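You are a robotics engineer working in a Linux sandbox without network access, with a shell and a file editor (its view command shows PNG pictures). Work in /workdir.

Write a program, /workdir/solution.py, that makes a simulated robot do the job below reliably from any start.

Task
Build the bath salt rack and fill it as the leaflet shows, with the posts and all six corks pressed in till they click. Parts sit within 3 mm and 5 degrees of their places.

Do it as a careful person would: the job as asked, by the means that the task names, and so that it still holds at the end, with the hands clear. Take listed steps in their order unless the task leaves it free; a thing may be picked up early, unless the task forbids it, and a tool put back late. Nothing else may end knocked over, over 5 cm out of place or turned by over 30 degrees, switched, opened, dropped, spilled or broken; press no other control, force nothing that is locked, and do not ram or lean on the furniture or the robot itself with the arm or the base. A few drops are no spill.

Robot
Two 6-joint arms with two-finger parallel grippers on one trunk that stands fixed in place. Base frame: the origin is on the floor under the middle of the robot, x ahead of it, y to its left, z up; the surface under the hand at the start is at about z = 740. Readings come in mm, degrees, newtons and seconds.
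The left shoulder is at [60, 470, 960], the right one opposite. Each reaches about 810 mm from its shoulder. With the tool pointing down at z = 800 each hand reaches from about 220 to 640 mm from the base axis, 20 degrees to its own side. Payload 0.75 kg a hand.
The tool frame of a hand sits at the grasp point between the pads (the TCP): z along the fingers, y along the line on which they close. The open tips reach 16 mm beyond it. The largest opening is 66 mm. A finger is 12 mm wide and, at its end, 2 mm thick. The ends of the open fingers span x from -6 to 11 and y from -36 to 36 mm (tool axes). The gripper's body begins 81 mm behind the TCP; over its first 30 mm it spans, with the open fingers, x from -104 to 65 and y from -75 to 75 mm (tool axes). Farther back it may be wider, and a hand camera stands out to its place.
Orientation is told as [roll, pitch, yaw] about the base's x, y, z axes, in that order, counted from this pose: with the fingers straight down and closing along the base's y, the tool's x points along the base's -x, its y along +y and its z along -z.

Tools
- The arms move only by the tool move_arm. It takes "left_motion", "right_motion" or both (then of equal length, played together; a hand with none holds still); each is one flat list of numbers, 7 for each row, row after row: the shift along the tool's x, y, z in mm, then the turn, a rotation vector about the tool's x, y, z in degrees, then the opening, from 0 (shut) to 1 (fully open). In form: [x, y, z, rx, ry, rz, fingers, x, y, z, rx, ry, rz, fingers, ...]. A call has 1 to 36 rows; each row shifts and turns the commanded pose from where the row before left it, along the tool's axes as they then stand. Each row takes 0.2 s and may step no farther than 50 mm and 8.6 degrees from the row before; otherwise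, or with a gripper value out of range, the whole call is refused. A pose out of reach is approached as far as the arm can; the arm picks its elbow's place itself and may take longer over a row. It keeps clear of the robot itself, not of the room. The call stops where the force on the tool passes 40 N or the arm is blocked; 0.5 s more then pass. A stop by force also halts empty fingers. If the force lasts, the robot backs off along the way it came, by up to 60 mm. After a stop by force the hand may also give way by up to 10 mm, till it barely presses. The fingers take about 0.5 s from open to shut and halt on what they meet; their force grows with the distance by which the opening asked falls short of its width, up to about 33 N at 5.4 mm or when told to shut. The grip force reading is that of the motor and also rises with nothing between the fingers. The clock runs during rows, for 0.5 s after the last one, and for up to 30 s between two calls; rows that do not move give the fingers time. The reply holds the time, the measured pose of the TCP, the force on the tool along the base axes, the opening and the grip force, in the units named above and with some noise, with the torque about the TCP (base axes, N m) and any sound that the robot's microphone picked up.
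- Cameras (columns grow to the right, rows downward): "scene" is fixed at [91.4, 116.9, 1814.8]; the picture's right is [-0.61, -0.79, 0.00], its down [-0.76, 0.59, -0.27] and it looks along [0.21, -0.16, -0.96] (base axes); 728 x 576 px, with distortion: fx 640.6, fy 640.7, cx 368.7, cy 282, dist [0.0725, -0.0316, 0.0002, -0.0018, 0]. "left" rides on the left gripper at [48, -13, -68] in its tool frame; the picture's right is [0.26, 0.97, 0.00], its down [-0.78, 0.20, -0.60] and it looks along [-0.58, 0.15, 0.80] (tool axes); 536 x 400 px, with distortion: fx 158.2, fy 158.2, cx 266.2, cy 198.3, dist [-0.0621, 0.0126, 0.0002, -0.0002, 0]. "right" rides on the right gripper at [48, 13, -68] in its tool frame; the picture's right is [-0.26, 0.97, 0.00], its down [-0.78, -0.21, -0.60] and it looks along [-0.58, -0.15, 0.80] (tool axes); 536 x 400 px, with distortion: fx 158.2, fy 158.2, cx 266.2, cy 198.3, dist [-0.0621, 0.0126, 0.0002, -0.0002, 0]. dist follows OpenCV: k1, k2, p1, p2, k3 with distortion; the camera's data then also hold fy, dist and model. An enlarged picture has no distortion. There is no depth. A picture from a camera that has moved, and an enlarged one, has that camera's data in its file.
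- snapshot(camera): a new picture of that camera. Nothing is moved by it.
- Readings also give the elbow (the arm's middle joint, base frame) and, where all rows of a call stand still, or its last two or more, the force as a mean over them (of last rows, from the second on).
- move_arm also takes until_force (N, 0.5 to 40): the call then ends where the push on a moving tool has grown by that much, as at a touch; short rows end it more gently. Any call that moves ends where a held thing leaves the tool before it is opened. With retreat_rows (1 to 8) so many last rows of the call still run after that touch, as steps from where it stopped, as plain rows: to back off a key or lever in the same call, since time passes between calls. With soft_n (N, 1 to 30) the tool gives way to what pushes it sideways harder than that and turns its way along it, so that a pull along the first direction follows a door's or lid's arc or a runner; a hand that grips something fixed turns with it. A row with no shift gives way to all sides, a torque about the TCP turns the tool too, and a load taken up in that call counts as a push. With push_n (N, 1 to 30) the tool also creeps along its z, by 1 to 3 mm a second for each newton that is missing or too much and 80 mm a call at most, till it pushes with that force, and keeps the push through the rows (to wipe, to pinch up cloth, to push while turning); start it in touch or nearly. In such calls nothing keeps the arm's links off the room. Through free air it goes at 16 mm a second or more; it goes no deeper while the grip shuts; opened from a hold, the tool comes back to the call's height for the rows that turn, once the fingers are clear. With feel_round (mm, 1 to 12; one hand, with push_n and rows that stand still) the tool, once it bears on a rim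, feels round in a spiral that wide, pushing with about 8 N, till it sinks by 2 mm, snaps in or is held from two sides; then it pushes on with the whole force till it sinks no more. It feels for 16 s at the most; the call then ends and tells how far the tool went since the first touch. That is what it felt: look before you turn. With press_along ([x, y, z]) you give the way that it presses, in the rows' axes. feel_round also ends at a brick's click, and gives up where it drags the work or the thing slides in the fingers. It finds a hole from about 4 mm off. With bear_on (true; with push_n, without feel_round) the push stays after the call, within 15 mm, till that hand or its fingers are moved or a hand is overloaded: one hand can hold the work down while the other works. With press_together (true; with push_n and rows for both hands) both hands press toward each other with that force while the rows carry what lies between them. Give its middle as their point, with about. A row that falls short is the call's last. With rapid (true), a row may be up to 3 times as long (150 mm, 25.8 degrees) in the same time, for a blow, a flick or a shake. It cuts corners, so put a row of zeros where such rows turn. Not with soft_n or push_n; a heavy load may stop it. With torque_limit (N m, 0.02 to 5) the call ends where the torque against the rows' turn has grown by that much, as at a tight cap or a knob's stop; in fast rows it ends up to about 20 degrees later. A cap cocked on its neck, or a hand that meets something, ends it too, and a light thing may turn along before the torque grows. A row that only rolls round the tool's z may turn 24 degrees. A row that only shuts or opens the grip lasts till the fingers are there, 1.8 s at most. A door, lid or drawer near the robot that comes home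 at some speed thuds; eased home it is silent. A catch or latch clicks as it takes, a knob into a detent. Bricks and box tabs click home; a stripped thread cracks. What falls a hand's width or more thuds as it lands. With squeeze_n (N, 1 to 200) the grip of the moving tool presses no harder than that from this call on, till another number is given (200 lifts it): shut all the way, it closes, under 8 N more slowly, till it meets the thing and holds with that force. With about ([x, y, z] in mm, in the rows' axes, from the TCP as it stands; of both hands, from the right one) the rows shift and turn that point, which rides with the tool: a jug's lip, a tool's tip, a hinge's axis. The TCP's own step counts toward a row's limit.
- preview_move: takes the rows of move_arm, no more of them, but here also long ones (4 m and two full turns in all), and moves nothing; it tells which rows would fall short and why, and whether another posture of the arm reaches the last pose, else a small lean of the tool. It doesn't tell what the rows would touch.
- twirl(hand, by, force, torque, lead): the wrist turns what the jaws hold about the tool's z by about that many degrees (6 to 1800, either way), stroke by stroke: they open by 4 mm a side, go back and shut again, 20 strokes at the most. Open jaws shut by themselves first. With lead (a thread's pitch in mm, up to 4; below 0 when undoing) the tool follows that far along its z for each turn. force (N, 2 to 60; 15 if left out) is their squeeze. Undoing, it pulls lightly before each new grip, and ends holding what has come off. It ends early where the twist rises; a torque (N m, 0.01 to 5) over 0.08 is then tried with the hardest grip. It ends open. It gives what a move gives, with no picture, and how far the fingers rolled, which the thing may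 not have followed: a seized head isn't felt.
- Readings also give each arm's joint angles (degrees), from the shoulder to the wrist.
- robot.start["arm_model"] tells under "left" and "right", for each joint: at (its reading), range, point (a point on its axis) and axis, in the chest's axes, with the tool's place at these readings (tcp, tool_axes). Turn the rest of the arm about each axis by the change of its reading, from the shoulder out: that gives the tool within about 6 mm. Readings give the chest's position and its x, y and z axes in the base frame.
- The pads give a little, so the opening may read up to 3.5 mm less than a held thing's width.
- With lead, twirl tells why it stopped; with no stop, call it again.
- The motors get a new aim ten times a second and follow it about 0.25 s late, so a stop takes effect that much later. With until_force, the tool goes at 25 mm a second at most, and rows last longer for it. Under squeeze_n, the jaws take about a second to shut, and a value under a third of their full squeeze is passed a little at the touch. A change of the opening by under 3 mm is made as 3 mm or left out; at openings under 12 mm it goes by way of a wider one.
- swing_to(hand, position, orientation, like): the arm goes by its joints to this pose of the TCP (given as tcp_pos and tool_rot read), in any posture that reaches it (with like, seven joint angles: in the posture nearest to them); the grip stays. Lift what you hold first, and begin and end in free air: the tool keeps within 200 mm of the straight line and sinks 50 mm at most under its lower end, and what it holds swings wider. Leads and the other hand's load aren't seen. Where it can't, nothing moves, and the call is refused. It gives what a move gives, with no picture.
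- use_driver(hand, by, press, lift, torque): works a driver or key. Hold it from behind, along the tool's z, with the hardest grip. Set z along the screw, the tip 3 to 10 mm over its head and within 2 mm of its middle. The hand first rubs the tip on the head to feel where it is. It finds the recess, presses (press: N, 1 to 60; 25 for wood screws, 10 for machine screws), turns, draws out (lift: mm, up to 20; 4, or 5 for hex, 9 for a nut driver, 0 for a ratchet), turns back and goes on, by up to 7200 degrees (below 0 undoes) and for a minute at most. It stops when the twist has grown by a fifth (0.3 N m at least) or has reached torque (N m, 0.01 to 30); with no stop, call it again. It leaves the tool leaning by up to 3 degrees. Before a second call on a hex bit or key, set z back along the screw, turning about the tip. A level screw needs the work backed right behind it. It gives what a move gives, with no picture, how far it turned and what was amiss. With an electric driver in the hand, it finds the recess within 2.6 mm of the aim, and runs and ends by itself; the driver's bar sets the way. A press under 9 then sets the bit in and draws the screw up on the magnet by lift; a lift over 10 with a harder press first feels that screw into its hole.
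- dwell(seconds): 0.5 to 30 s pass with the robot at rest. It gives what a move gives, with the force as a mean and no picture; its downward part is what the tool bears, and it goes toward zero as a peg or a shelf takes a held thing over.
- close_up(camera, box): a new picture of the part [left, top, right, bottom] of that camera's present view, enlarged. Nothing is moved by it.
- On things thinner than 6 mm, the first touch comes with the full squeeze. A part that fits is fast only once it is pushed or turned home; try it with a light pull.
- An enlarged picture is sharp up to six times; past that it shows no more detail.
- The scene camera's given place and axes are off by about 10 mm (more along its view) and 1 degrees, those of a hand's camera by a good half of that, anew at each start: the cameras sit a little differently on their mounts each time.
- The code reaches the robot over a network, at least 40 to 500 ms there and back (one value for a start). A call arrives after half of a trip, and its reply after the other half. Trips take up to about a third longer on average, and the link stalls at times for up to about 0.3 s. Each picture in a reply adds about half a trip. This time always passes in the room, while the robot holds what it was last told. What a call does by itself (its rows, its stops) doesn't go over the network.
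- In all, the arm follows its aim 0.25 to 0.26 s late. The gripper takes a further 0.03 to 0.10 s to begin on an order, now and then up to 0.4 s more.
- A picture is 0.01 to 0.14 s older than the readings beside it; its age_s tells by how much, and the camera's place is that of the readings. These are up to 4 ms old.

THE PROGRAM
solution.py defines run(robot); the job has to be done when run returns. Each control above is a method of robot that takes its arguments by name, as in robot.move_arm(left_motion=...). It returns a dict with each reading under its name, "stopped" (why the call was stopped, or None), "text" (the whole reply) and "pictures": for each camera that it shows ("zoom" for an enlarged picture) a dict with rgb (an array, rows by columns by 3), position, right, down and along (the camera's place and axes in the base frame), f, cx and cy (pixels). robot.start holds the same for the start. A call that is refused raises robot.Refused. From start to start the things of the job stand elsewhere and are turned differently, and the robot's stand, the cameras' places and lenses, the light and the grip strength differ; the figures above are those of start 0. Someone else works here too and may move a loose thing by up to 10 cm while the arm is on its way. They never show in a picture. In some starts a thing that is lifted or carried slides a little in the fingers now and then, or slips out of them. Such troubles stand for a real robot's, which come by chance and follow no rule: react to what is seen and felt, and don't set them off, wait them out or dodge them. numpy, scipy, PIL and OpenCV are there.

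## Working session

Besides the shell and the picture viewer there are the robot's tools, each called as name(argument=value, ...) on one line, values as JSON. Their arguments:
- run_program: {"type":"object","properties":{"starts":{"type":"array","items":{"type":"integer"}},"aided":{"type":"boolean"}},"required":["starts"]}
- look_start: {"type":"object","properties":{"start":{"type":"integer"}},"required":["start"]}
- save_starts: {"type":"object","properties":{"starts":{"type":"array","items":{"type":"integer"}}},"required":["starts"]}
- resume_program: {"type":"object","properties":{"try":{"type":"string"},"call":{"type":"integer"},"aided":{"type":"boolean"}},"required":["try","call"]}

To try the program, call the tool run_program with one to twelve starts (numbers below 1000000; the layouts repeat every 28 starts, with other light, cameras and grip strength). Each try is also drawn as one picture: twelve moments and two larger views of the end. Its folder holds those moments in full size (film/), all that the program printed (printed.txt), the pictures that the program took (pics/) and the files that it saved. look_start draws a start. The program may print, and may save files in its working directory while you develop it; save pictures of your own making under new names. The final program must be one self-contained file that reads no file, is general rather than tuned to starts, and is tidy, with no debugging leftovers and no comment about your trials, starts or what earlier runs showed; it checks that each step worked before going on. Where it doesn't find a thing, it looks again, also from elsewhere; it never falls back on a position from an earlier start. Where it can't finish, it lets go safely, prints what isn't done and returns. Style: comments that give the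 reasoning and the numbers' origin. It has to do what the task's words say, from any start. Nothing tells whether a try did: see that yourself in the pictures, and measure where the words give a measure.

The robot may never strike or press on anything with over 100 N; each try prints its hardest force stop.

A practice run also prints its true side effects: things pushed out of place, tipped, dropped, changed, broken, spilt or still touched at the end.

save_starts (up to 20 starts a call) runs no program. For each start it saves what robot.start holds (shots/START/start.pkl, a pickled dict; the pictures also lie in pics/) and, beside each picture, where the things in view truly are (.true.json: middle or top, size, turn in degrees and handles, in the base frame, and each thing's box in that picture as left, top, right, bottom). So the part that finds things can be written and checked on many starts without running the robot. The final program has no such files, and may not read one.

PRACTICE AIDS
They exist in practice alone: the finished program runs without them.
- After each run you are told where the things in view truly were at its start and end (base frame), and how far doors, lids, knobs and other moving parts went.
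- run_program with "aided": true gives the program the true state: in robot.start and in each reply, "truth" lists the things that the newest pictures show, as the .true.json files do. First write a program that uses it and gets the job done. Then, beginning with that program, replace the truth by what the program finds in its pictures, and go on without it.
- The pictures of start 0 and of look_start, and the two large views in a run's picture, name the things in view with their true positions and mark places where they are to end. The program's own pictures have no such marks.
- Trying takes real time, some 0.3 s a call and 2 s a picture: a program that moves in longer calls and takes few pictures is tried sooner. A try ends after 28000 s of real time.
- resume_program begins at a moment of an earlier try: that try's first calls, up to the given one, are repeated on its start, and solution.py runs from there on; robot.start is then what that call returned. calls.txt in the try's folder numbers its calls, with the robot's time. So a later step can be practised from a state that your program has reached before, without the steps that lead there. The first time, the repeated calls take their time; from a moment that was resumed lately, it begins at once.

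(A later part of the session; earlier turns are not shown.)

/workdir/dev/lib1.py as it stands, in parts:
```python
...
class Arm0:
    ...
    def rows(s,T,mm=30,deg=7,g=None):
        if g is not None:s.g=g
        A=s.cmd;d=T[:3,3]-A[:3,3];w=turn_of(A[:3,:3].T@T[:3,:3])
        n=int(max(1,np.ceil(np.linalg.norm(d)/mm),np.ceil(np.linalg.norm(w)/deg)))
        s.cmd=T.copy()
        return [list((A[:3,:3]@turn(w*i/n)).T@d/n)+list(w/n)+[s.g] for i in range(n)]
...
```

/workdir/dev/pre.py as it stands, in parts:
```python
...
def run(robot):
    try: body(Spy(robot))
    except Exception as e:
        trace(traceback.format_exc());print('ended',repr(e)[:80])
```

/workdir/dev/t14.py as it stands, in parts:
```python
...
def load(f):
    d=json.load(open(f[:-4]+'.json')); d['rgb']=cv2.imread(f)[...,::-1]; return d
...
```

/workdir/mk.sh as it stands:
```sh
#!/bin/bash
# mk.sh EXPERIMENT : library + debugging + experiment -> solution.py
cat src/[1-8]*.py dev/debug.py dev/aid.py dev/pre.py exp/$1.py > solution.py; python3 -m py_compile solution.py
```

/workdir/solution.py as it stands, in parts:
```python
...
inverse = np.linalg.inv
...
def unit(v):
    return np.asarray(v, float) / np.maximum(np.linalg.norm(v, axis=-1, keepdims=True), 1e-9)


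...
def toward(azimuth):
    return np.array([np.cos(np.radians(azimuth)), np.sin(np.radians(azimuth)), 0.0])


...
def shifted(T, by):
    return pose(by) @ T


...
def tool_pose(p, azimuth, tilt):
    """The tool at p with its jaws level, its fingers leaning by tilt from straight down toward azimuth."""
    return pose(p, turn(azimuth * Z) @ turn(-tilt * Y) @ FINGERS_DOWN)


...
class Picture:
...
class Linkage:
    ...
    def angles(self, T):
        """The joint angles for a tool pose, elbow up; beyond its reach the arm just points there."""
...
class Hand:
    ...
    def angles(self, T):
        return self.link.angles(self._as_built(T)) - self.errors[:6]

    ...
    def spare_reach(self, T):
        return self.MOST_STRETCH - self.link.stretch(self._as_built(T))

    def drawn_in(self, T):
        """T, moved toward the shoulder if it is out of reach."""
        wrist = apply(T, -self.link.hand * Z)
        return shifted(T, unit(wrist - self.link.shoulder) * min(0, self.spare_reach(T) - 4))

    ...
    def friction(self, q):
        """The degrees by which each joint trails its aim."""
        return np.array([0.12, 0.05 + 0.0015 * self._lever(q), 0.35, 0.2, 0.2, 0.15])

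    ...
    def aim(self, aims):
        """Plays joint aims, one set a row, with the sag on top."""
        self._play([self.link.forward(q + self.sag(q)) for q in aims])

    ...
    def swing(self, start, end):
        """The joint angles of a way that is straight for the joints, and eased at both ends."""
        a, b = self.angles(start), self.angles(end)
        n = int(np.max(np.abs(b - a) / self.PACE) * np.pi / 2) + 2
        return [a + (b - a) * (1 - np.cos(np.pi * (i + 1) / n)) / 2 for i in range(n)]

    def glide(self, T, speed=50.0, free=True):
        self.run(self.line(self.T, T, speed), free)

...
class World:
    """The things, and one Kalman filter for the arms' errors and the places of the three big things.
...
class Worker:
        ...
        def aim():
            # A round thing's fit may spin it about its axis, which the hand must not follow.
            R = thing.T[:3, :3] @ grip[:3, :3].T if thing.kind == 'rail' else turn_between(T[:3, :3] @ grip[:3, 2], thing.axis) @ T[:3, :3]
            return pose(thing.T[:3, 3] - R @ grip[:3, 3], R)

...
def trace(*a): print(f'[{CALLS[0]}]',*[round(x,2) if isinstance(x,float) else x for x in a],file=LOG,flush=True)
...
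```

```bash
cd /workdir && ./L 025_start61 503 572 170 | grep -v rival
```

```text
[503]     settle [-0.9 -0.8  0.7] [-0.2  0.1  0.5] [-0.4 -0.2 -0.2 -1.3  0.1  0.7]
[504]   locate right cork board 0.75 198 [ 0.  -0.2 -0.5  0.1 -0.   0. ] [0.6 0.6 0.7 0.2 0.2 0.1]
[504]   refine cork 0.54 80 [ 0.7  0.9 -0.   0.  -0.1  0. ] [0.2 0.2 0.3 0.5 0.5 1. ]
[504]   off by [-0.4  0.2  0.1]
[505]   width 24.6
[506]  travel right [ 374.  -194.4  912.5] 0.0 (0, 40) 20 [ 33.9  13.5 104.3  18.8  57.7 -87. ] 2.09
[509]   locate right foot 0.71 726 [-1.1 -1.3  0.7  0.3 -0.6 -0.2] [1.2 1.2 1.  0.3 0.3 0.3]
[509]   refine cork 0.67 102 [ 1.5 -0.2 -1.  -0.1 -1.1 -0. ] [0.1 0.3 0.3 0.5 0.5 0.5]
[509]   refine purple tube 0.52 65 [-0.   0.  -0.  -0.1  0.2  0. ] [0.3 0.3 0.2 0.2 0.2 0. ]
[509]   at [ 3.9 -1.5 30.3] [-0.2 -0.1 57.3] grip [-0.9 -1.1 22.8]
[510]     settle [-3.5  1.8 -0.4] [0.3 0.5 0.1] [-0.3 -0.2  0.1 -0.6  0.2  0.4]
[511]     settle [-1.2  1.3  0.3] [0.5 0.2 0.2] [-0.3 -0.3  0.2 -0.3  0.1  0.1]
[512]   locate right foot 0.66 271 [-0.2 -0.1  0.1  0.  -0.1  0. ] [0.4 0.4 0.4 0.1 0.1 0.1]
[512]   refine cork 0.65 51 [ 0.2 -0.1 -0.2  0.1 -0.1 -0. ] [0.1 0.3 0.3 0.5 0.5 0.5]
[512]   refine purple tube 0.58 57 [ 0.   0.  -0.  -0.   0.3  0. ] [0.3 0.3 0.2 0.2 0.2 0. ]
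[512]   at [ 0.7 -1.5 19. ] [-0.1  0.4 57.3] grip [-1.  -1.2 23. ]
[513]     settle [-1.2  0.8  0.1] [ 0.4  0.3 -0.1] [-0.3 -0.3  0.2 -0.   0.2 -0. ]
[514]   enter 0 2.9 -1.69 -0.26 10.2
[515]   enter 1 1.93 -0.49 -0.36 10.2
[516]   enter 2 0.28 -0.97 -0.68 11.2
[517]   enter 3 -0.4 0.42 -0.7 10.4
[518]   enter 4 0.23 -0.77 -0.4 9.7
[520]   locate right foot 0.68 249 [ 0.3 -0.2 -0.   0.  -0.   0.1] [1.2 1.  0.3 0.1 0.1 0.4]
[520]   refine cork 0.6 48 [ 0.  -0.   0.  -0.   0.2 -0. ] [0.2 0.3 0.4 0.5 0.5 0.5]
[520]   refine cork 0.6 48 [ 0.  -0.   0.  -0.   0.2 -0. ] [0.2 0.3 0.4 0.5 0.5 0.5]
[520]   refine purple tube 0.65 52 [-0.1  0.  -0.  -0.   0.1  0. ] [0.3 0.3 0.2 0.2 0.2 0. ]
[520]   at [-1.2 -2.5 17. ] [-0.   0.5 57.3] grip [-1.1 -1.2 22.9]
[520]     settle [ 1.8  3.  -2. ] [ 5.7 -6.   0.1] [-0.3 -0.3  0.2 -0.   0.2 -0. ]
[521]     settle [-0.3  1.4  0.6] [0.3 0.  0.1] [-0.3 -0.3  0.2  0.1  0.2 -0.1]
[522]   enter 5 2.22 -1.16 -0.19 11.2
[523]   enter 6 -0.74 -0.68 -0.19 11.2
[524]   enter 7 1.71 -0.2 -0.37 10.1
[525]   enter 8 0.43 0.13 -0.36 11.3
[526]   enter 9 -0.35 -0.29 -0.18 13.0
[527]   enter 10 0.74 -1.32 -0.19 11.9
[528]   enter 11 2.17 1.32 -0.3 10.7
[529] TROUBLE the cork does not find its hole
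[529] CHECKPOINT trouble
[530]  travel right [ 373.8 -196.2  913.6] 0.0 (0, 0) 5 [ 36.2   8.7 110.6  14.8  47.4 -59.4] 7.11
[533]   locate right foot 0.62 696 [ 1.   1.3  0.2 -0.2  0.1  0.3] [2.7 2.2 0.8 0.2 0.2 1. ]
[533]   refine cork 0.72 103 [ 0.3 -0.2 -0.2 -0.2  1.7 -0. ] [0.1 0.3 0.3 0.5 0.6 0.5]
[533]   refine purple tube 0.62 63 [-0.1  0.   0.   0.1 -0.4 -0. ] [0.3 0.3 0.2 0.2 0.2 0. ]
[533]   at [-2.1 -2.9 28.9] [-0.3  1.6 57.3] grip [-1.4 -1.3 23.1]
[534]     settle [ 0.5 -1.  -0.4] [-0.2  0.  -0.1] [-0.4 -0.3  0.1  0.2  0.2 -0.2]
[535]   locate right foot 0.65 311 [ 0.3 -0.2  0.1  0.  -0.  -0. ] [0.4 0.4 0.4 0.1 0.1 0.1]
[535]   refine cork 0.74 53 [-0.1  0.1  0.1 -0.1 -0.8 -0. ] [0.1 0.3 0.3 0.6 0.6 0.5]
[535]   refine purple tube 0.68 62 [-0.   0.   0.   0.2 -0.  -0. ] [0.3 0.3 0.2 0.2 0.2 0. ]
[535]   at [-0.7  0.8 20.4] [-0.3 -0.9 57.3] grip [-1.3 -1.3 23. ]
[536]     settle [-1.2  0.6 -0.4] [-0.1  0.1  0.2] [-0.3 -0.3  0.1  0.2  0.3 -0.2]
[537]   enter 0 0.3 -0.58 -0.36 11.0
[538]   enter 1 1.49 -0.58 -0.26 8.3
[539]   enter 2 1.2 0.27 -0.25 11.9
[540]   enter 3 0.54 0.31 -0.3 10.2
[541]   enter 4 0.07 -1.55 -0.56 10.0
[543]   locate right foot 0.64 299 [-0.5  0.1 -0.   0.  -0.  -0.2] [1.2 1.1 0.3 0.1 0.1 0.4]
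[543]   refine cork 0.73 51 [ 0.2  0.  -0.2  0.1  0.   0. ] [0.1 0.3 0.3 0.5 0.6 0.5]
[543]   refine purple tube 0.74 57 [-0.   0.  -0.   0.1  0.3 -0. ] [0.3 0.3 0.2 0.2 0.2 0. ]
[543]   at [-1.1 -1.2 17.9] [ 0.2  0.  57.3] grip [-1.4 -1.5 23.2]
[544]     settle [ 0.2 -0.6 -1.1] [-0.1  0.1 -0. ] [-0.3 -0.2  0.1  0.1  0.3 -0.2]
[545]   enter 5 0.44 0.15 -0.45 11.0
[546]   enter 6 -1.1 0.02 -0.66 10.5
[547]   enter 7 1.35 -0.21 -0.69 11.1
[548]   enter 8 0.64 1.19 -0.58 10.1
[549]   enter 9 -0.2 -1.61 -0.42 9.8
[550]   enter 10 0.49 -1.88 -0.35 10.3
[551]   enter 11 2.63 2.31 -0.32 9.5
[552] TROUBLE the cork does not find its hole
[552] CHECKPOINT trouble
[553]  travel right [ 375.8 -195.7  913.9] 0.0 (0, 40) 10 [  33.8   18.6   96.    16.4   69.3 -108.4] 7.52
[556]   locate right foot 0.67 871 [-0.2 -0.1  0.2 -0.  -0.3  0.1] [2.8 2.3 0.9 0.2 0.2 1. ]
[556]   refine cork 0.54 101 [-0.3 -0.   0.3  0.  -0.4 -0. ] [0.2 0.3 0.4 0.9 0.7 0.5]
[556]   refine cork 0.54 101 [-0.3 -0.   0.3  0.  -0.4 -0. ] [0.2 0.3 0.4 0.9 0.7 0.5]
[556]   refine purple tube 0.62 74 [-0.1  0.   0.  -0.1  0.   0. ] [0.3 0.3 0.2 0.2 0.2 0. ]
[556]   at [-0.6 -0.2 32.9] [ 0.3 -0.7 57.3] grip [-1.2 -1.2 23. ]
[557]     settle [-1.   0.3 -1.1] [ 0.   0.1 -0.1] [-0.3 -0.1  0.2  0.1  0.2 -0.1]
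[558]   locate right foot 0.72 402 [ 0.   0.2 -0.2  0.   0.   0. ] [0.4 0.4 0.4 0.1 0.1 0.1]
[558]   refine cork 0.66 53 [0.  0.1 0.2 0.1 0.1 0. ] [0.2 0.3 0.4 0.7 0.7 0.5]
[558]   refine purple tube 0.65 60 [ 0.  0. -0. -0.  0.  0.] [0.3 0.3 0.2 0.2 0.2 0. ]
[558]   at [ 0.5 -1.1 21.4] [-0.3  0.2 57.3] grip [-1.1 -1.3 22.8]
[559]     settle [ 0.3 -0.6  0.2] [-0.1  0.  -0.3] [-0.3 -0.1  0.2  0.   0.2 -0. ]
[560]   enter 0 -1.74 -1.11 -4.83 4.2
[561]   sunk [-0.2 -0.4  1.6] [-1.7 -1.  -2.2]
[562]   press 4 [-0.  -1.4  0.8] [2.2 1.8 7.9] 24.6
[563]   press 7 [-0.1 -1.4  0.2] [-4.3 -0.9 11.6] 24.6
[564]   press 10 [ 0.6 -2.1 -0.2] [-1.5  0.2 18.8] 24.6
[565]   press 13 [ 1.2 -2.7 -1.1] [-4.3 -1.7 19.3] 24.6
[566]       ROBOT: heard: snap
[566]   press 16 [ 0.9 -3.  -4.3] [-1.   1.7 21. ] 24.6
[570]   locate right foot 0.59 493 [-0.4 -1.1 -0.1  0.  -0.2 -0.2] [1.9 1.6 0.5 0.1 0.1 0.6]
[570]   refine cork 0.56 66 [-0.2  0.3  2.1 -0.3  0.  -0. ] [0.3 0.4 1.  0.7 0.8 0. ]
[570] PROUD cork 2.1 True [ 0.   0.3 57.3]
[570] DONE cork of the purple tube
[570]  travel right [ 260. -500. 1040.] 0.0 (0, 0) 14 [ -6.5 -31.3 123.   -3.6  86.1  -6.7] None
```

```bash
cd /workdir && cat > dev/pk.py <<'EOF'
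import sys,re,glob,numpy as np
np.set_printoptions(suppress=True,precision=1,linewidth=200)
want=sys.argv[1]
for f in sorted(sum([glob.glob(f'runs/{a}*/log.txt') for a in sys.argv[2:]],[])):
    name=None;seq=[];q=None
    for l in open(f):
        m=re.match(r'\[\d+\] plan (.*?) (left|right) ([\d.inf]+) ?([\d.]+)?',l)
        if m: name=m[1];lean=m[4]
        m=re.search(r' travel (left|right) \[([^\]]*)\].*\[([^\]]*)\] (\S+)',l)
        if m: q=np.array(m[3].split(),float)
        m=re.match(r'\[(\d+)\]   enter (\d+) (\S+) (\S+) (\S+)',l)
        if m:
            seq.append('(%.1f %.1f %s%.1f)'%(float(m[3]),float(m[4]),'IN' if float(m[5])<-2.5 else 'z',float(m[5])))
        if 'DONE' in l or 'TROUBLE' in l:
            if seq and want in name: print(f[14:16],lean,int(q[1]),int(q[5]),*seq)
            seq=[]
EOF
python3 dev/pk.py cork 025; echo; python3 dev/pk.py post 025
```

```text
58 5.0 29 -43 (-0.5 -2.3 IN-3.9)
58 20.0 18 -64 (1.9 -1.4 z-0.5) (0.2 1.3 IN-5.3)
58 10.0 14 -23 (-2.1 -0.8 IN-5.6)
58 15.0 23 -26 (-0.3 0.8 IN-5.9)
58 20.0 7 -96 (1.0 -1.9 z0.1) (-0.0 -0.3 z-2.1) (0.4 -0.2 z-2.0) (-0.2 -0.1 z-2.1) (0.4 -3.0 z-2.2) (1.5 -2.6 z-0.5) (-4.1 0.6 IN-4.1)
58 50.0 16 -134 (1.6 -1.1 z-0.1) (-2.5 -1.2 IN-6.2)
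59 20.0 49 -7 (-0.9 0.2 IN-7.9)
59 15.0 46 7 (0.3 2.3 z-0.1) (-0.1 -2.0 IN-7.5)
59 20.0 37 -44 (-2.6 0.5 IN-8.3)
59 15.0 29 -43 (-0.3 -0.5 z-0.6) (-0.4 -0.4 IN-5.1)
59 5.0 33 -26 (-0.9 0.5 IN-5.3)
59 65.0 28 -124 (-2.6 -0.3 IN-7.6)
61 0.0 45 16 (-1.4 0.5 IN-7.5)
61 0.0 38 -44 (-1.0 -0.1 IN-6.2)
61 20.0 28 39 (1.6 -1.4 z-0.4) (1.6 -0.9 z-0.8) (1.5 -1.0 z-0.9) (1.0 0.6 z-0.9) (0.5 -1.5 z-0.9) (1.1 -1.1 z-0.2) (-0.5 -1.2 z-0.3) (1.7 0.0 z-0.1) (1.0 0.7 z-0.3) (-1.2 -0.6 z-0.5) (1.4 -1.0 z-0.0) (0.6 1.3 IN-5.8)
61 0.0 26 -5 (-1.3 0.5 IN-5.9)
61 0.0 21 -13 (-1.5 0.0 IN-6.0)
61 20.0 13 -87 (2.9 -1.7 z-0.3) (1.9 -0.5 z-0.4) (0.3 -1.0 z-0.7) (-0.4 0.4 z-0.7) (0.2 -0.8 z-0.4) (2.2 -1.2 z-0.2) (-0.7 -0.7 z-0.2) (1.7 -0.2 z-0.4) (0.4 0.1 z-0.4) (-0.3 -0.3 z-0.2) (0.7 -1.3 z-0.2) (2.2 1.3 z-0.3)
61 20.0 8 -59 (0.3 -0.6 z-0.4) (1.5 -0.6 z-0.3) (1.2 0.3 z-0.2) (0.5 0.3 z-0.3) (0.1 -1.6 z-0.6) (0.4 0.1 z-0.5) (-1.1 0.0 z-0.7) (1.4 -0.2 z-0.7) (0.6 1.2 z-0.6) (-0.2 -1.6 z-0.4) (0.5 -1.9 z-0.3) (2.6 2.3 z-0.3)
61 20.0 18 -108 (-1.7 -1.1 IN-4.8)
64 40.0 44 -66 (1.0 -1.2 z0.6) (1.9 -0.9 z0.7) (1.3 -1.3 z0.8) (0.9 -0.4 z0.7) (1.0 0.3 z0.9) (0.9 -1.2 z0.8) (-1.1 -1.5 z0.7) (2.3 -0.6 z0.9) (1.1 -0.0 z0.7) (-0.3 -1.3 z0.6) (1.1 -2.1 z0.7) (-1.2 2.3 IN-9.0)
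64 20.0 45 -45 (-0.1 -1.6 z-0.2) (2.3 -1.4 z-0.1) (1.1 -1.2 z-0.4) (0.6 -0.3 z-0.2) (0.0 -1.4 z-0.4) (1.6 -0.9 z-0.1) (-1.4 -0.6 z-0.4) (2.5 -1.4 z-0.2) (0.1 0.2 z-0.1) (-0.4 -1.4 z-0.4) (0.8 -1.8 z0.0) (1.3 1.4 z-0.3)
64 20.0 41 -17 (-1.9 0.5 IN-7.4)
64 15.0 43 -56 (0.8 -0.3 z-0.5) (0.0 0.2 IN-5.9)
64 20.0 38 -78 (1.2 -1.8 z-0.2) (1.2 -1.5 z-0.5) (-0.5 -2.7 z-0.8) (0.5 4.1 z-0.1) (1.0 -2.0 z-0.1) (1.7 -0.8 z-0.1) (-0.5 -0.7 z-0.3) (0.1 -0.4 IN-7.8)
64 70.0 50 -120 (0.7 -2.2 z0.7) (2.1 -1.4 z-1.6) (-1.4 1.3 z-2.3) (1.3 -0.5 z-0.4) (0.5 -1.0 z-0.6) (1.5 -2.6 z0.0) (-1.4 -1.3 z0.2) (3.2 0.5 z-1.1) (-3.9 2.1 IN-7.1)
66 45.0 54 -93 (0.6 -2.1 z-0.8) (1.2 -1.4 z-0.9) (0.3 -1.3 z-1.3) (0.2 -0.1 z-1.6) (1.9 -0.9 z-1.8) (-1.8 -0.4 IN-8.0)
66 20.0 31 17 (-2.0 -0.7 IN-6.5)
66 10.0 37 -80 (-1.1 -0.1 IN-7.6)
66 15.0 28 -78 (-1.3 -0.6 IN-4.5)
66 20.0 24 -86 (-1.9 -0.5 IN-5.7)
66 20.0 11 -4 (-2.4 0.4 IN-6.6)
69 20.0 44 97 (-2.4 0.9 IN-7.5)
69 0.0 35 1 (-1.3 -0.1 IN-4.6)
69 20.0 16 29 (0.3 -1.0 z-0.3) (0.7 -0.0 z-0.3) (1.0 -0.4 z-0.4) (0.9 0.4 z-0.4) (0.7 -1.0 z-0.6) (0.3 -0.4 z-0.1) (-0.2 -0.6 z-0.1) (0.7 -1.1 z-0.1) (0.3 2.1 z-0.2) (-0.2 -1.2 z-0.3) (0.8 -3.4 z-0.3) (0.9 1.9 z-0.4)
69 20.0 27 -92 (0.4 -1.6 z-0.3) (1.8 -0.1 z-0.0) (1.1 -0.8 z-0.2) (1.1 0.6 z-0.0) (-1.4 -0.7 IN-6.3)
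69 5.0 17 -19 (-2.6 -0.6 IN-4.5)
69 70.0 33 -133 (-0.9 -1.3 z-0.3) (2.6 -1.3 z-0.9) (-1.2 -0.1 IN-4.9)
69 55.0 8 45 (0.1 0.5 z-0.9) (3.8 -1.7 z-1.0) (1.2 -0.0 z-1.6) (-0.1 1.4 z-2.1) (1.4 -2.3 z-0.8) (-0.6 -0.4 z-1.7) (-2.4 1.3 z-1.4) (5.7 -1.3 z-1.3) (-0.2 1.4 z-2.2) (-1.9 -0.0 z-1.9) (1.9 -4.1 z-0.5) (-1.3 3.5 IN-6.8)
70 10.0 44 16 (-2.3 0.1 IN-5.1)
70 0.0 44 -55 (-1.4 0.1 IN-5.2)
70 0.0 36 -32 (-2.0 -0.7 IN-6.6)
70 0.0 29 -44 (-1.3 -0.6 IN-5.8)
70 20.0 11 -12 (0.9 -0.3 z0.4) (2.8 0.2 z0.7) (0.8 -0.0 z0.4) (0.7 2.4 z0.3) (0.8 -2.5 z0.3) (0.7 0.6 z0.3) (-1.2 0.1 z0.1) (2.5 0.6 z0.4) (0.3 1.6 z0.1) (-0.2 -1.1 z0.2) (0.7 -1.2 z-0.0) (2.0 1.9 z0.4)
70 20.0 20 -83 (0.6 0.2 z-0.1) (2.4 0.4 z0.2) (0.3 0.0 z-0.1) (1.4 1.1 z0.1) (0.4 -1.3 z-0.0) (1.5 -0.6 z-0.3) (-0.7 -0.8 z-0.6) (1.3 0.6 z-0.2) (-0.3 1.8 z-0.3) (-0.0 -1.6 z-0.4) (1.7 -1.8 z-0.1) (-0.8 2.2 IN-4.4)
70 75.0 44 -131 (-2.4 1.1 IN-7.7)

58 20.0 42 96 (1.9 -0.1 z-0.3) (-0.8 -0.1 IN-5.4)
58 20.0 9 102 (1.8 0.1 z-0.8) (2.7 -0.5 z-0.7) (-1.8 0.0 IN-3.3)
59 25.0 57 14 (-0.2 0.1 IN-3.2)
59 20.0 29 -97 (1.2 -1.0 z-0.2) (1.1 -0.1 z-0.6) (-1.2 1.0 IN-3.5)
61 20.0 52 85 (-2.4 1.6 IN-5.5)
61 20.0 17 -85 (0.8 -0.8 z-1.1) (2.1 -0.0 z-1.0) (-0.3 1.0 z-1.7) (-1.2 1.4 IN-4.7)
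64 30.0 53 -7 (-0.6 0.7 IN-6.6)
64 20.0 27 -61 (-0.3 0.6 IN-4.3)
66 20.0 54 55 (-2.7 1.8 IN-6.1)
66 20.0 21 -73 (1.4 0.4 z-0.2) (1.9 -0.2 z-0.4) (0.1 0.9 z-1.0) (-0.8 1.4 IN-3.4)
69 20.0 42 33 (-0.9 0.4 z-0.9) (1.1 -0.6 z-1.8) (-0.1 -0.1 IN-3.9)
69 20.0 13 -92 (1.4 -0.1 IN-3.0)
70 20.0 52 62 (-0.4 0.4 IN-3.1)
70 20.0 19 95 (-0.4 -0.4 z-2.4) (-1.4 0.2 IN-4.7)
82 25.0 56 39 (-0.7 0.8 IN-5.2)
82 20.0 21 80 (2.5 1.4 z-0.0) (3.2 0.1 z-0.2) (-1.8 1.0 z-2.3) (1.6 1.1 z-0.0) (0.8 -0.6 z-0.2) (2.1 1.2 z-0.7) (-1.4 -0.3 z-0.2) (2.1 -0.7 z-1.6) (-0.6 -0.0 z-1.1) (-1.0 -0.2 IN-2.8)
```

```bash
cd /workdir && cat dev/pre.py | head -30; cat dev/aid.py | head -20; cat > exp/e20.py <<'EOF'
def body(robot):
    W=World(robot); rng=np.random.default_rng(1); rows=[]
    for hand in W.hands:
        hand.run(hand.swing(hand.T, tool_pose((300, hand.sign * 300, 1120), 0, 15)))
        R=hand.reading.copy(); p=Picture(robot.snapshot(camera=hand.side)['pictures'][hand.side])
        trace('given',hand.given_mount[:3,3],(inverse(R)@p.T)[:3,3])
    hand=W.hands[int(robot.start['left_tcp_pos'][0]*10)%2]; other=W.hands[hand is W.left]
    other.run(other.swing(other.T,tool_pose((260,other.sign*500,1040),0,0)))
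    def dither(q,amp,sizes,rep=1):
        hand.aim([q+s*amp*(-1)**i for i,s in enumerate(sizes) for _ in range(rep)]+[q])
    for k,(r,tilt) in enumerate(((520,10),(640,20),(700,35))):
        az=-hand.sign*62
        T=tool_pose(np.r_[hand.link.shoulder[:2],0]+r*toward(az)+(930)*Z,az,tilt)
        q=hand.angles(T);trace('posture',hand.side,q,hand.spare_reach(T),hand.friction(q))
        hand.run(hand.swing(hand.T,T));hand.trim[:]=0
        f=hand.friction(q);out=toward(az);side=np.cross(Z,out)
        for n in range(6):
            d=unit(rng.normal(size=3))*10
            for v in range(6):
                hand.glide(hand.drawn_in(shifted(T,d)),free=False);hand.glide(T,free=False)
                g=f.copy();g[0]=.2
                if v==1: dither(q,f,np.linspace(2,.8,8))
                if v==2: dither(q,g*(1,.7,1,1,1,1),np.linspace(2,.8,8))
                if v==3: dither(q,g,np.linspace(1.8,.9,6),2)
                if v==4: dither(q,g*(1.5,0,1,1,1,1),np.linspace(2,.8,8))
                if v==5: dither(q,g*(1.5,1,1,1,1,1),np.linspace(2,.3,14))
                m=(hand.T-T)[:3,3];rows.append([k,v,n,m@out,m@side,m[2],*(hand.q-q),d@out,d@side,d[2]])
    np.save('rows.npy',np.array(rows))
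EOF
./mk.sh e20; tail -30 solution.py | head -5
```

```text
import traceback
_run=run
def run(robot):
    try: body(Spy(robot))
    except Exception as e:
        trace(traceback.format_exc());print('ended',repr(e)[:80])
def from_truth(W,tr):
    kinds={'salt rack foot':'foot','rack rail':'rail','salt tube':'tube','rack post':'post','tube cork':'cork'}
    T=[]
    for t in tr:
        k=kinds.get(t['name'])
        if k and not t['tilt']: T.append(Thing(k,flat_pose(*t['centre'][:2],t['yaw']+90,t['foot_top_z'][0])))
    cb=Thing('cork board',[w for w in T if w.kind=='rail'][0].T@pose(-np.array(RAIL_ON_BOARD)));cb.T[2,3]=740
    u=[w for w in T if w.kind=='tube'];tb=Thing('tube board',pose(np.r_[np.mean([w.T[:2,3] for w in u],0),740],u[0].T[:3,:3]))
    for w in T:
        if w.kind=='tube': w.on=tb
        elif w.T[2,3]>745: w.on=cb
    W.things=T+[cb,tb]
    for k in ON_TABLE: W.unsettle(W.the(k),1,.5)
def tru(robot,name): return [(t['centre'],t['yaw'],t['tilt']) for t in robot.truth if name in t['name']]
def jmove(h,T):
    a,b=h.q,h.angles(T);n=int(np.abs((b-a)/[4,4,4,8,7,8]).max())+1
    h.run([a+(b-a)*(i+1)/n for i in range(n)])
    except Exception as e:
        trace(traceback.format_exc());print('ended',repr(e)[:80])
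def body(robot):
    W=World(robot); rng=np.random.default_rng(1); rows=[]
    for hand in W.hands:
```

run_program(starts=[65,82,66,69])

```text
start 65: the program ran to its end; ended at 638 s after 314 calls; force stops 0; side effects: none; picture: runs/026_start65/film.png
truly, at the start (base frame, mm): salt rack foot middle [468.0, 80.0, 750.0], turned -83.0 degrees; rack rail middle [522.0, -204.0, 764.0], turned -89.0 degrees; salt tube middle [504.0, 395.0, 802.0], turned -89.0 degrees; salt tube middle [415.0, 313.0, 802.0], turned -89.0 degrees; salt tube middle [412.0, 472.0, 802.0], turned -89.0 degrees; salt tube middle [505.0, 315.0, 802.0], turned -89.0 degrees; salt tube middle [414.0, 393.0, 802.0], turned -89.0 degrees; salt tube middle [502.0, 475.0, 802.0], turned -89.0 degrees; rack post middle [387.0, -297.0, 792.0], turned -89.0 degrees; rack post middle [447.0, -296.0, 792.0], turned -89.0 degrees; tube cork middle [371.0, -61.0, 752.0], turned -54.0 degrees; tube cork middle [385.0, -167.0, 762.0], turned -89.0 degrees; tube cork middle [386.0, -227.0, 762.0], turned -89.0 degrees; tube cork middle [412.0, -120.0, 761.0], turned -75.0 degrees; tube cork middle [445.0, -166.0, 762.0], turned -89.0 degrees; tube cork middle [446.0, -226.0, 762.0], turned -89.0 degrees
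truly, at the end (base frame, mm): salt rack foot middle [468.0, 80.0, 750.0], turned -83.0 degrees; rack rail middle [522.0, -204.0, 764.0], turned -89.0 degrees; salt tube middle [504.0, 395.0, 802.0], turned -89.0 degrees; salt tube middle [415.0, 313.0, 802.0], turned -89.0 degrees; salt tube middle [412.0, 472.0, 802.0], turned -89.0 degrees; salt tube middle [505.0, 315.0, 802.0], turned -89.0 degrees; salt tube middle [414.0, 393.0, 802.0], turned -89.0 degrees; salt tube middle [502.0, 475.0, 802.0], turned -89.0 degrees; rack post middle [387.0, -297.0, 792.0], turned -89.0 degrees; rack post middle [447.0, -296.0, 792.0], turned -89.0 degrees; tube cork middle [371.0, -61.0, 752.0], turned -54.0 degrees; tube cork middle [385.0, -167.0, 762.0], turned -89.0 degrees; tube cork middle [386.0, -227.0, 762.0], turned -89.0 degrees; tube cork middle [412.0, -120.0, 761.0], turned -75.0 degrees; tube cork middle [445.0, -166.0, 762.0], turned -89.0 degrees; tube cork middle [446.0, -226.0, 762.0], turned -89.0 degrees

start 82: the program ran to its end; ended at 627 s after 314 calls; force stops 0; side effects: none; picture: runs/026_start82/film.png
truly, at the start (base frame, mm): salt rack foot middle [355.0, 49.0, 750.0], turned 127.0 degrees; rack rail middle [437.0, -255.0, 764.0], turned -90.0 degrees; salt tube middle [410.0, 348.0, 802.0], turned -92.0 degrees; salt tube middle [317.0, 271.0, 802.0], turned -92.0 degrees; salt tube middle [322.0, 431.0, 802.0], turned -92.0 degrees; salt tube middle [407.0, 268.0, 802.0], turned -92.0 degrees; salt tube middle [320.0, 351.0, 802.0], turned -92.0 degrees; salt tube middle [412.0, 428.0, 802.0], turned -92.0 degrees; rack post middle [300.0, -345.0, 792.0], turned -90.0 degrees; rack post middle [360.0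, -345.0, 792.0], turned -90.0 degrees; tube cork middle [278.0, -113.0, 752.0], turned -167.0 degrees; tube cork middle [300.0, -215.0, 762.0], turned -90.0 degrees; tube cork middle [259.0, -334.0, 752.0], turned 176.0 degrees; tube cork middle [257.0, -164.0, 752.0], turned 106.0 degrees; tube cork middle [389.0, -193.0, 761.0], turned 82.0 degrees; tube cork middle [360.0, -275.0, 762.0], turned -90.0 degrees
truly, at the end (base frame, mm): salt rack foot middle [355.0, 49.0, 750.0], turned 127.0 degrees; rack rail middle [437.0, -255.0, 764.0], turned -90.0 degrees; salt tube middle [410.0, 348.0, 802.0], turned -92.0 degrees; salt tube middle [317.0, 271.0, 802.0], turned -92.0 degrees; salt tube middle [322.0, 431.0, 802.0], turned -92.0 degrees; salt tube middle [407.0, 268.0, 802.0], turned -92.0 degrees; salt tube middle [320.0, 351.0, 802.0], turned -92.0 degrees; salt tube middle [412.0, 428.0, 802.0], turned -92.0 degrees; rack post middle [300.0, -345.0, 792.0], turned -90.0 degrees; rack post middle [360.0, -345.0, 792.0], turned -90.0 degrees; tube cork middle [278.0, -113.0, 752.0], turned -167.0 degrees; tube cork middle [300.0, -215.0, 762.0], turned -90.0 degrees; tube cork middle [259.0, -334.0, 752.0], turned 176.0 degrees; tube cork middle [257.0, -164.0, 752.0], turned 106.0 degrees; tube cork middle [389.0, -193.0, 761.0], turned 82.0 degrees; tube cork middle [360.0, -275.0, 762.0], turned -90.0 degrees

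start 66: the program ran to its end; ended at 639 s after 314 calls; force stops 0; side effects: none; picture: runs/026_start66/film.png
truly, at the start (base frame, mm): salt rack foot middle [496.0, -62.0, 750.0], turned -91.0 degrees; rack rail middle [537.0, -355.0, 764.0], turned -90.0 degrees; salt tube middle [491.0, 217.0, 802.0], turned -90.0 degrees; salt tube middle [401.0, 138.0, 802.0], turned -90.0 degrees; salt tube middle [402.0, 298.0, 802.0], turned -90.0 degrees; salt tube middle [491.0, 137.0, 802.0], turned -90.0 degrees; salt tube middle [401.0, 218.0, 802.0], turned -90.0 degrees; salt tube middle [492.0, 297.0, 802.0], turned -90.0 degrees; rack post middle [400.0, -445.0, 792.0], turned -90.0 degrees; rack post middle [460.0, -445.0, 792.0], turned -90.0 degrees; tube cork middle [360.0, -190.0, 753.0], turned 5.0 degrees; tube cork middle [356.0, -355.0, 752.0], turned -165.0 degrees; tube cork middle [429.0, -359.0, 761.0], turned -96.0 degrees; tube cork middle [586.0, -318.0, 752.0], turned 82.0 degrees; tube cork middle [410.0, -208.0, 752.0], turned 76.0 degrees; tube cork middle [489.0, -360.0, 761.0], turned -89.0 degrees
truly, at the end (base frame, mm): salt rack foot middle [496.0, -62.0, 750.0], turned -91.0 degrees; rack rail middle [537.0, -355.0, 764.0], turned -90.0 degrees; salt tube middle [491.0, 217.0, 802.0], turned -90.0 degrees; salt tube middle [401.0, 138.0, 802.0], turned -90.0 degrees; salt tube middle [402.0, 298.0, 802.0], turned -90.0 degrees; salt tube middle [491.0, 137.0, 802.0], turned -90.0 degrees; salt tube middle [401.0, 218.0, 802.0], turned -90.0 degrees; salt tube middle [492.0, 297.0, 802.0], turned -90.0 degrees; rack post middle [400.0, -445.0, 792.0], turned -90.0 degrees; rack post middle [460.0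, -445.0, 792.0], turned -90.0 degrees; tube cork middle [360.0, -190.0, 753.0], turned 5.0 degrees; tube cork middle [356.0, -355.0, 752.0], turned -165.0 degrees; tube cork middle [429.0, -359.0, 761.0], turned -96.0 degrees; tube cork middle [586.0, -318.0, 752.0], turned 82.0 degrees; tube cork middle [410.0, -208.0, 752.0], turned 76.0 degrees; tube cork middle [489.0, -360.0, 761.0], turned -89.0 degrees

start 69: the program ran to its end; ended at 651 s after 314 calls; force stops 0; side effects: none; picture: runs/026_start69/film.png
truly, at the start (base frame, mm): salt rack foot middle [379.0, -47.0, 750.0], turned -71.0 degrees; rack rail middle [437.0, -355.0, 764.0], turned -90.0 degrees; salt tube middle [415.0, 235.0, 802.0], turned -90.0 degrees; salt tube middle [325.0, 155.0, 802.0], turned -90.0 degrees; salt tube middle [325.0, 315.0, 802.0], turned -90.0 degrees; salt tube middle [415.0, 155.0, 802.0], turned -90.0 degrees; salt tube middle [325.0, 235.0, 802.0], turned -90.0 degrees; salt tube middle [415.0, 315.0, 802.0], turned -90.0 degrees; rack post middle [300.0, -445.0, 792.0], turned -90.0 degrees; rack post middle [360.0, -445.0, 792.0], turned -90.0 degrees; tube cork middle [257.0, -348.0, 752.0], turned 175.0 degrees; tube cork middle [260.0, -246.0, 752.0], turned -92.0 degrees; tube cork middle [246.0, -435.0, 753.0], turned 150.0 degrees; tube cork middle [368.0, -175.0, 752.0], turned 44.0 degrees; tube cork middle [360.0, -315.0, 762.0], turned -90.0 degrees; tube cork middle [360.0, -375.0, 762.0], turned -90.0 degrees
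truly, at the end (base frame, mm): salt rack foot middle [379.0, -47.0, 750.0], turned -71.0 degrees; rack rail middle [437.0, -355.0, 764.0], turned -90.0 degrees; salt tube middle [415.0, 235.0, 802.0], turned -90.0 degrees; salt tube middle [325.0, 155.0, 802.0], turned -90.0 degrees; salt tube middle [325.0, 315.0, 802.0], turned -90.0 degrees; salt tube middle [415.0, 155.0, 802.0], turned -90.0 degrees; salt tube middle [325.0, 235.0, 802.0], turned -90.0 degrees; salt tube middle [415.0, 315.0, 802.0], turned -90.0 degrees; rack post middle [300.0, -445.0, 792.0], turned -90.0 degrees; rack post middle [360.0, -445.0, 792.0], turned -90.0 degrees; tube cork middle [246.0, -435.0, 753.0], turned 150.0 degrees; tube cork middle [368.0, -175.0, 752.0], turned 44.0 degrees; tube cork middle [360.0, -315.0, 762.0], turned -90.0 degrees; tube cork middle [360.0, -375.0, 762.0], turned -90.0 degrees; salt tube board middle [370.0, 235.0, 757.0], turned -90.0 degrees; kitchen scale tare button middle [517.0, 340.0, 759.0], slid to -0.0 (shut 0.0, open 2.0)
truly, parts that move: kitchen scale tare button slides from 0 (shut) to 2 (open) mm: -0 at the start, -0 to -0 on the way, -0 at the end
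```

```bash
cd /workdir && grep -hE "given|posture" runs/026_*/log.txt; python3 - <<'EOF'
import numpy as np,glob
np.set_printoptions(suppress=True,precision=1,linewidth=200)
A=[np.load(f) for f in sorted(glob.glob('/workdir/runs/026_*/rows.npy'))]
for k in range(3):
    for v in range(6):
        S=[a[(a[:,0]==k)&(a[:,1]==v)] for a in A]
        sd=np.sqrt(np.mean([s[:,3:6].var(0,ddof=1) for s in S],0))
        sq=np.sqrt(np.mean([s[:,6:12].var(0,ddof=1) for s in S],0))
        D=np.concatenate([s-s.mean(0) for s in S])
        sl=[np.sum(D[:,3+i]*np.sign(D[:,12+i]))/len(D) for i in range(3)]
        print(k,v,'sd',sd,'lag',np.array(sl),'sq*10',sq*10,'means',*[s[:,3:6].mean(0) for s in S])
EOF
```

```text
[2] given [ 43.3 -11.9 -62.6] [ 43.5 -11.6 -62.4]
[4] given [ 48.1  12.4 -67.2] [ 48.6  12.4 -67.4]
[5] posture right [62.  28.  75.5 -0.  66.5  0. ] 83.85 [0.1 0.8 0.3 0.2 0.2 0.1]
[108] posture right [62.  51.6 34.9 -0.  73.5 -0. ] 3.96 [0.1 1.  0.3 0.2 0.2 0.1]
[211] posture right [62.  58.3 26.5 -0.  60.2  0. ] -3.49 [0.1 1.  0.3 0.2 0.2 0.1]
[2] given [ 47.8 -12.9 -67.1] [ 48.1 -12.5 -67.5]
[4] given [ 47.2  13.1 -67. ] [ 47.2  13.  -67.4]
[5] posture right [62.  28.  75.6 -0.  66.5 -0. ] 83.89 [0.1 0.8 0.3 0.2 0.2 0.1]
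[108] posture right [62.  51.6 35.  -0.  73.5 -0. ] 3.99 [0.1 1.  0.3 0.2 0.2 0.1]
[211] posture right [62.  58.3 26.6 -0.  60.1 -0. ] -3.47 [0.1 1.  0.3 0.2 0.2 0.1]
[2] given [ 47.4 -12.4 -67.4] [ 47.3 -12.1 -67.3]
[4] given [ 47.7  12.1 -67.2] [ 48.1  12.3 -67.2]
[5] posture right [62.  28.  75.6 -0.  66.5  0. ] 83.87 [0.1 0.8 0.3 0.2 0.2 0.1]
[108] posture right [62.  51.5 35.  -0.  73.5 -0. ] 4.0 [0.1 1.  0.3 0.2 0.2 0.1]
[211] posture right [62.  58.2 26.7 -0.  60.1 -0. ] -3.44 [0.1 1.  0.3 0.2 0.2 0.1]
[2] given [ 42.9 -12.3 -61. ] [ 42.8 -11.8 -60.9]
[4] given [ 47.7  13.4 -67.1] [ 47.8  13.4 -67.2]
[5] posture right [62.  28.  75.5 -0.  66.5  0. ] 83.89 [0.1 0.8 0.3 0.2 0.2 0.1]
[108] posture right [62.  51.6 34.9 -0.  73.5  0. ] 3.99 [0.1 1.  0.3 0.2 0.2 0.1]
[211] posture right [62.  58.3 26.5 -0.  60.2 -0. ] -3.47 [0.1 1.  0.3 0.2 0.2 0.1]
0 0 sd [0.9 0.8 1.5] lag [ 0.1 -0.1  0. ] sq*10 [1.3 2.1 2.8 1.8 1.8 2.8] means [1.5 1.7 0.4] [ 1.5  0.5 -1.5] [ 1.4 -0.2 -2. ] [ 1.   0.2 -1.2]
0 1 sd [0.7 0.8 1.2] lag [-0.  -0.2  0.5] sq*10 [1.2 1.6 2.4 1.6 1.8 2.4] means [1.8 1.9 0.2] [ 2.3  0.4 -1.5] [ 0.9 -0.3 -4.5] [ 1.4 -0.2 -1.6]
0 2 sd [0.8 0.6 1.4] lag [-0.   0.1  0.4] sq*10 [0.9 1.8 2.2 1.7 1.7 2. ] means [2.2 1.6 1.7] [ 2.1  0.8 -2.1] [ 1.5 -0.9 -2.4] [ 1.7 -0.2 -0.7]
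0 3 sd [0.8 0.8 1.6] lag [0.  0.1 0.3] sq*10 [1.  2.2 2.3 1.6 1.3 1.8] means [2.2 1.7 1.6] [ 2.6  0.4 -2.1] [ 2.8 -0.7 -1.4] [ 2.5 -0.4 -0.7]
0 4 sd [0.9 0.7 1.8] lag [0.1 0.2 0.1] sq*10 [1.1 2.  2.7 1.5 1.9 1.6] means [1.8 2.1 1.2] [ 2.1  0.4 -1.5] [ 1.9 -0.7 -2.1] [ 2.1 -0.1 -0.1]
0 5 sd [0.8 0.8 1.3] lag [-0.  -0.1 -0. ] sq*10 [1.2 2.  2.9 1.7 2.1 2.2] means [2.2 1.5 0.7] [ 1.6  0.4 -1.6] [ 1.4 -0.4 -4.3] [ 1.6  0.2 -2.6]
1 0 sd [0.7 1.2 3.3] lag [-0.3 -0.7 -0.5] sq*10 [1.  4.3 9.9 1.2 6.2 1.6] means [1.7 3.3 5.7] [2.8 1.6 1.4] [ 2.4 -0.6 -0.2] [2.9 1.2 2.2]
1 1 sd [0.7 1.  4.6] lag [-0.1 -0.1  0.3] sq*10 [0.9 3.4 6.6 1.1 4.5 1.6] means [2.3 2.4 2.1] [ 2.5  1.4 -1.1] [2.7 0.2 0.5] [ 2.7  0.4 -0.4]
1 2 sd [0.7 1.  4. ] lag [-0.1 -0.2  1. ] sq*10 [1.  3.3 7.  0.9 4.3 1.5] means [1.9 3.3 3.9] [ 2.9  1.5 -1.6] [ 3.6 -0.6  0.7] [ 4.1  1.1 -0.7]
1 3 sd [1.1 1.2 3.5] lag [-0.2 -0.1  0.8] sq*10 [ 1.2  6.4 11.7  1.   6.5  1.7] means [2.  2.4 3. ] [ 3.   0.7 -2.4] [ 2.4 -0.5 -3.7] [3.7 0.2 1.5]
1 4 sd [0.8 0.7 3.8] lag [ 0.2 -0.2  1.5] sq*10 [0.7 3.1 5.4 0.7 3.7 1. ] means [2.1 2.8 4. ] [3.3 1.3 1.8] [ 2.5 -0.4 -0.5] [ 2.8  0.8 -2.2]
1 5 sd [0.6 0.8 3.8] lag [-0.1 -0.3  0.7] sq*10 [0.8 3.1 5.8 1.  4.  1.4] means [1.8 3.  2.5] [ 2.9  1.5 -0.2] [ 2.2 -0.6 -4.6] [ 2.6  0.9 -1. ]
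2 0 sd [0.8 0.9 5.3] lag [-0.2 -0.2  1.4] sq*10 [ 0.6  8.2 16.9  1.8  8.9  1.8] means [2.  1.4 2.7] [2.2 0.5 1.8] [ 2.5 -0.4  1.1] [ 2.7 -0.   1.4]
2 1 sd [1.1 1.  6.2] lag [-0.4 -0.4 -0.6] sq*10 [ 0.9  9.6 21.1  1.5 11.1  1.9] means [1.8 1.6 3. ] [ 2.   1.4 -4.1] [ 2.  -0.6 -0.9] [ 2.5  0.2 -4.8]
2 2 sd [0.5 1.  5.4] lag [ 0.2 -0.4 -0.6] sq*10 [ 1.   8.  15.3  2.3  9.3  2.1] means [1.9 2.2 2.7] [ 2.4  1.4 -0.5] [ 0.9 -0.6 -9.1] [ 2.7 -0.1 -1.6]
2 3 sd [1.3 1.2 7.8] lag [-0.3 -0.   0.7] sq*10 [ 0.9 15.  31.   1.5 16.9  1.2] means [2.6 2.2 6.1] [2.5 0.9 1.1] [ 1.8 -0.4  1.7] [ 2.9 -0.6  0.4]
2 4 sd [0.7 0.8 6. ] lag [-0.1 -0.1 -0.7] sq*10 [ 0.6  7.3 14.3  1.3  8.2  1. ] means [2.1 2.  1. ] [ 2.1  1.  -4.1] [ 1.7 -0.7 -8.3] [ 2.3 -0.1 -4. ]
2 5 sd [0.7 0.7 6.7] lag [-0.2 -0.  -0.1] sq*10 [ 0.7  8.2 12.8  1.   7.   1.4] means [2.5 1.9 6. ] [ 2.2  1.4 -1.8] [ 1.8 -0.6 -4.5] [ 2.7  0.  -0.3]
```

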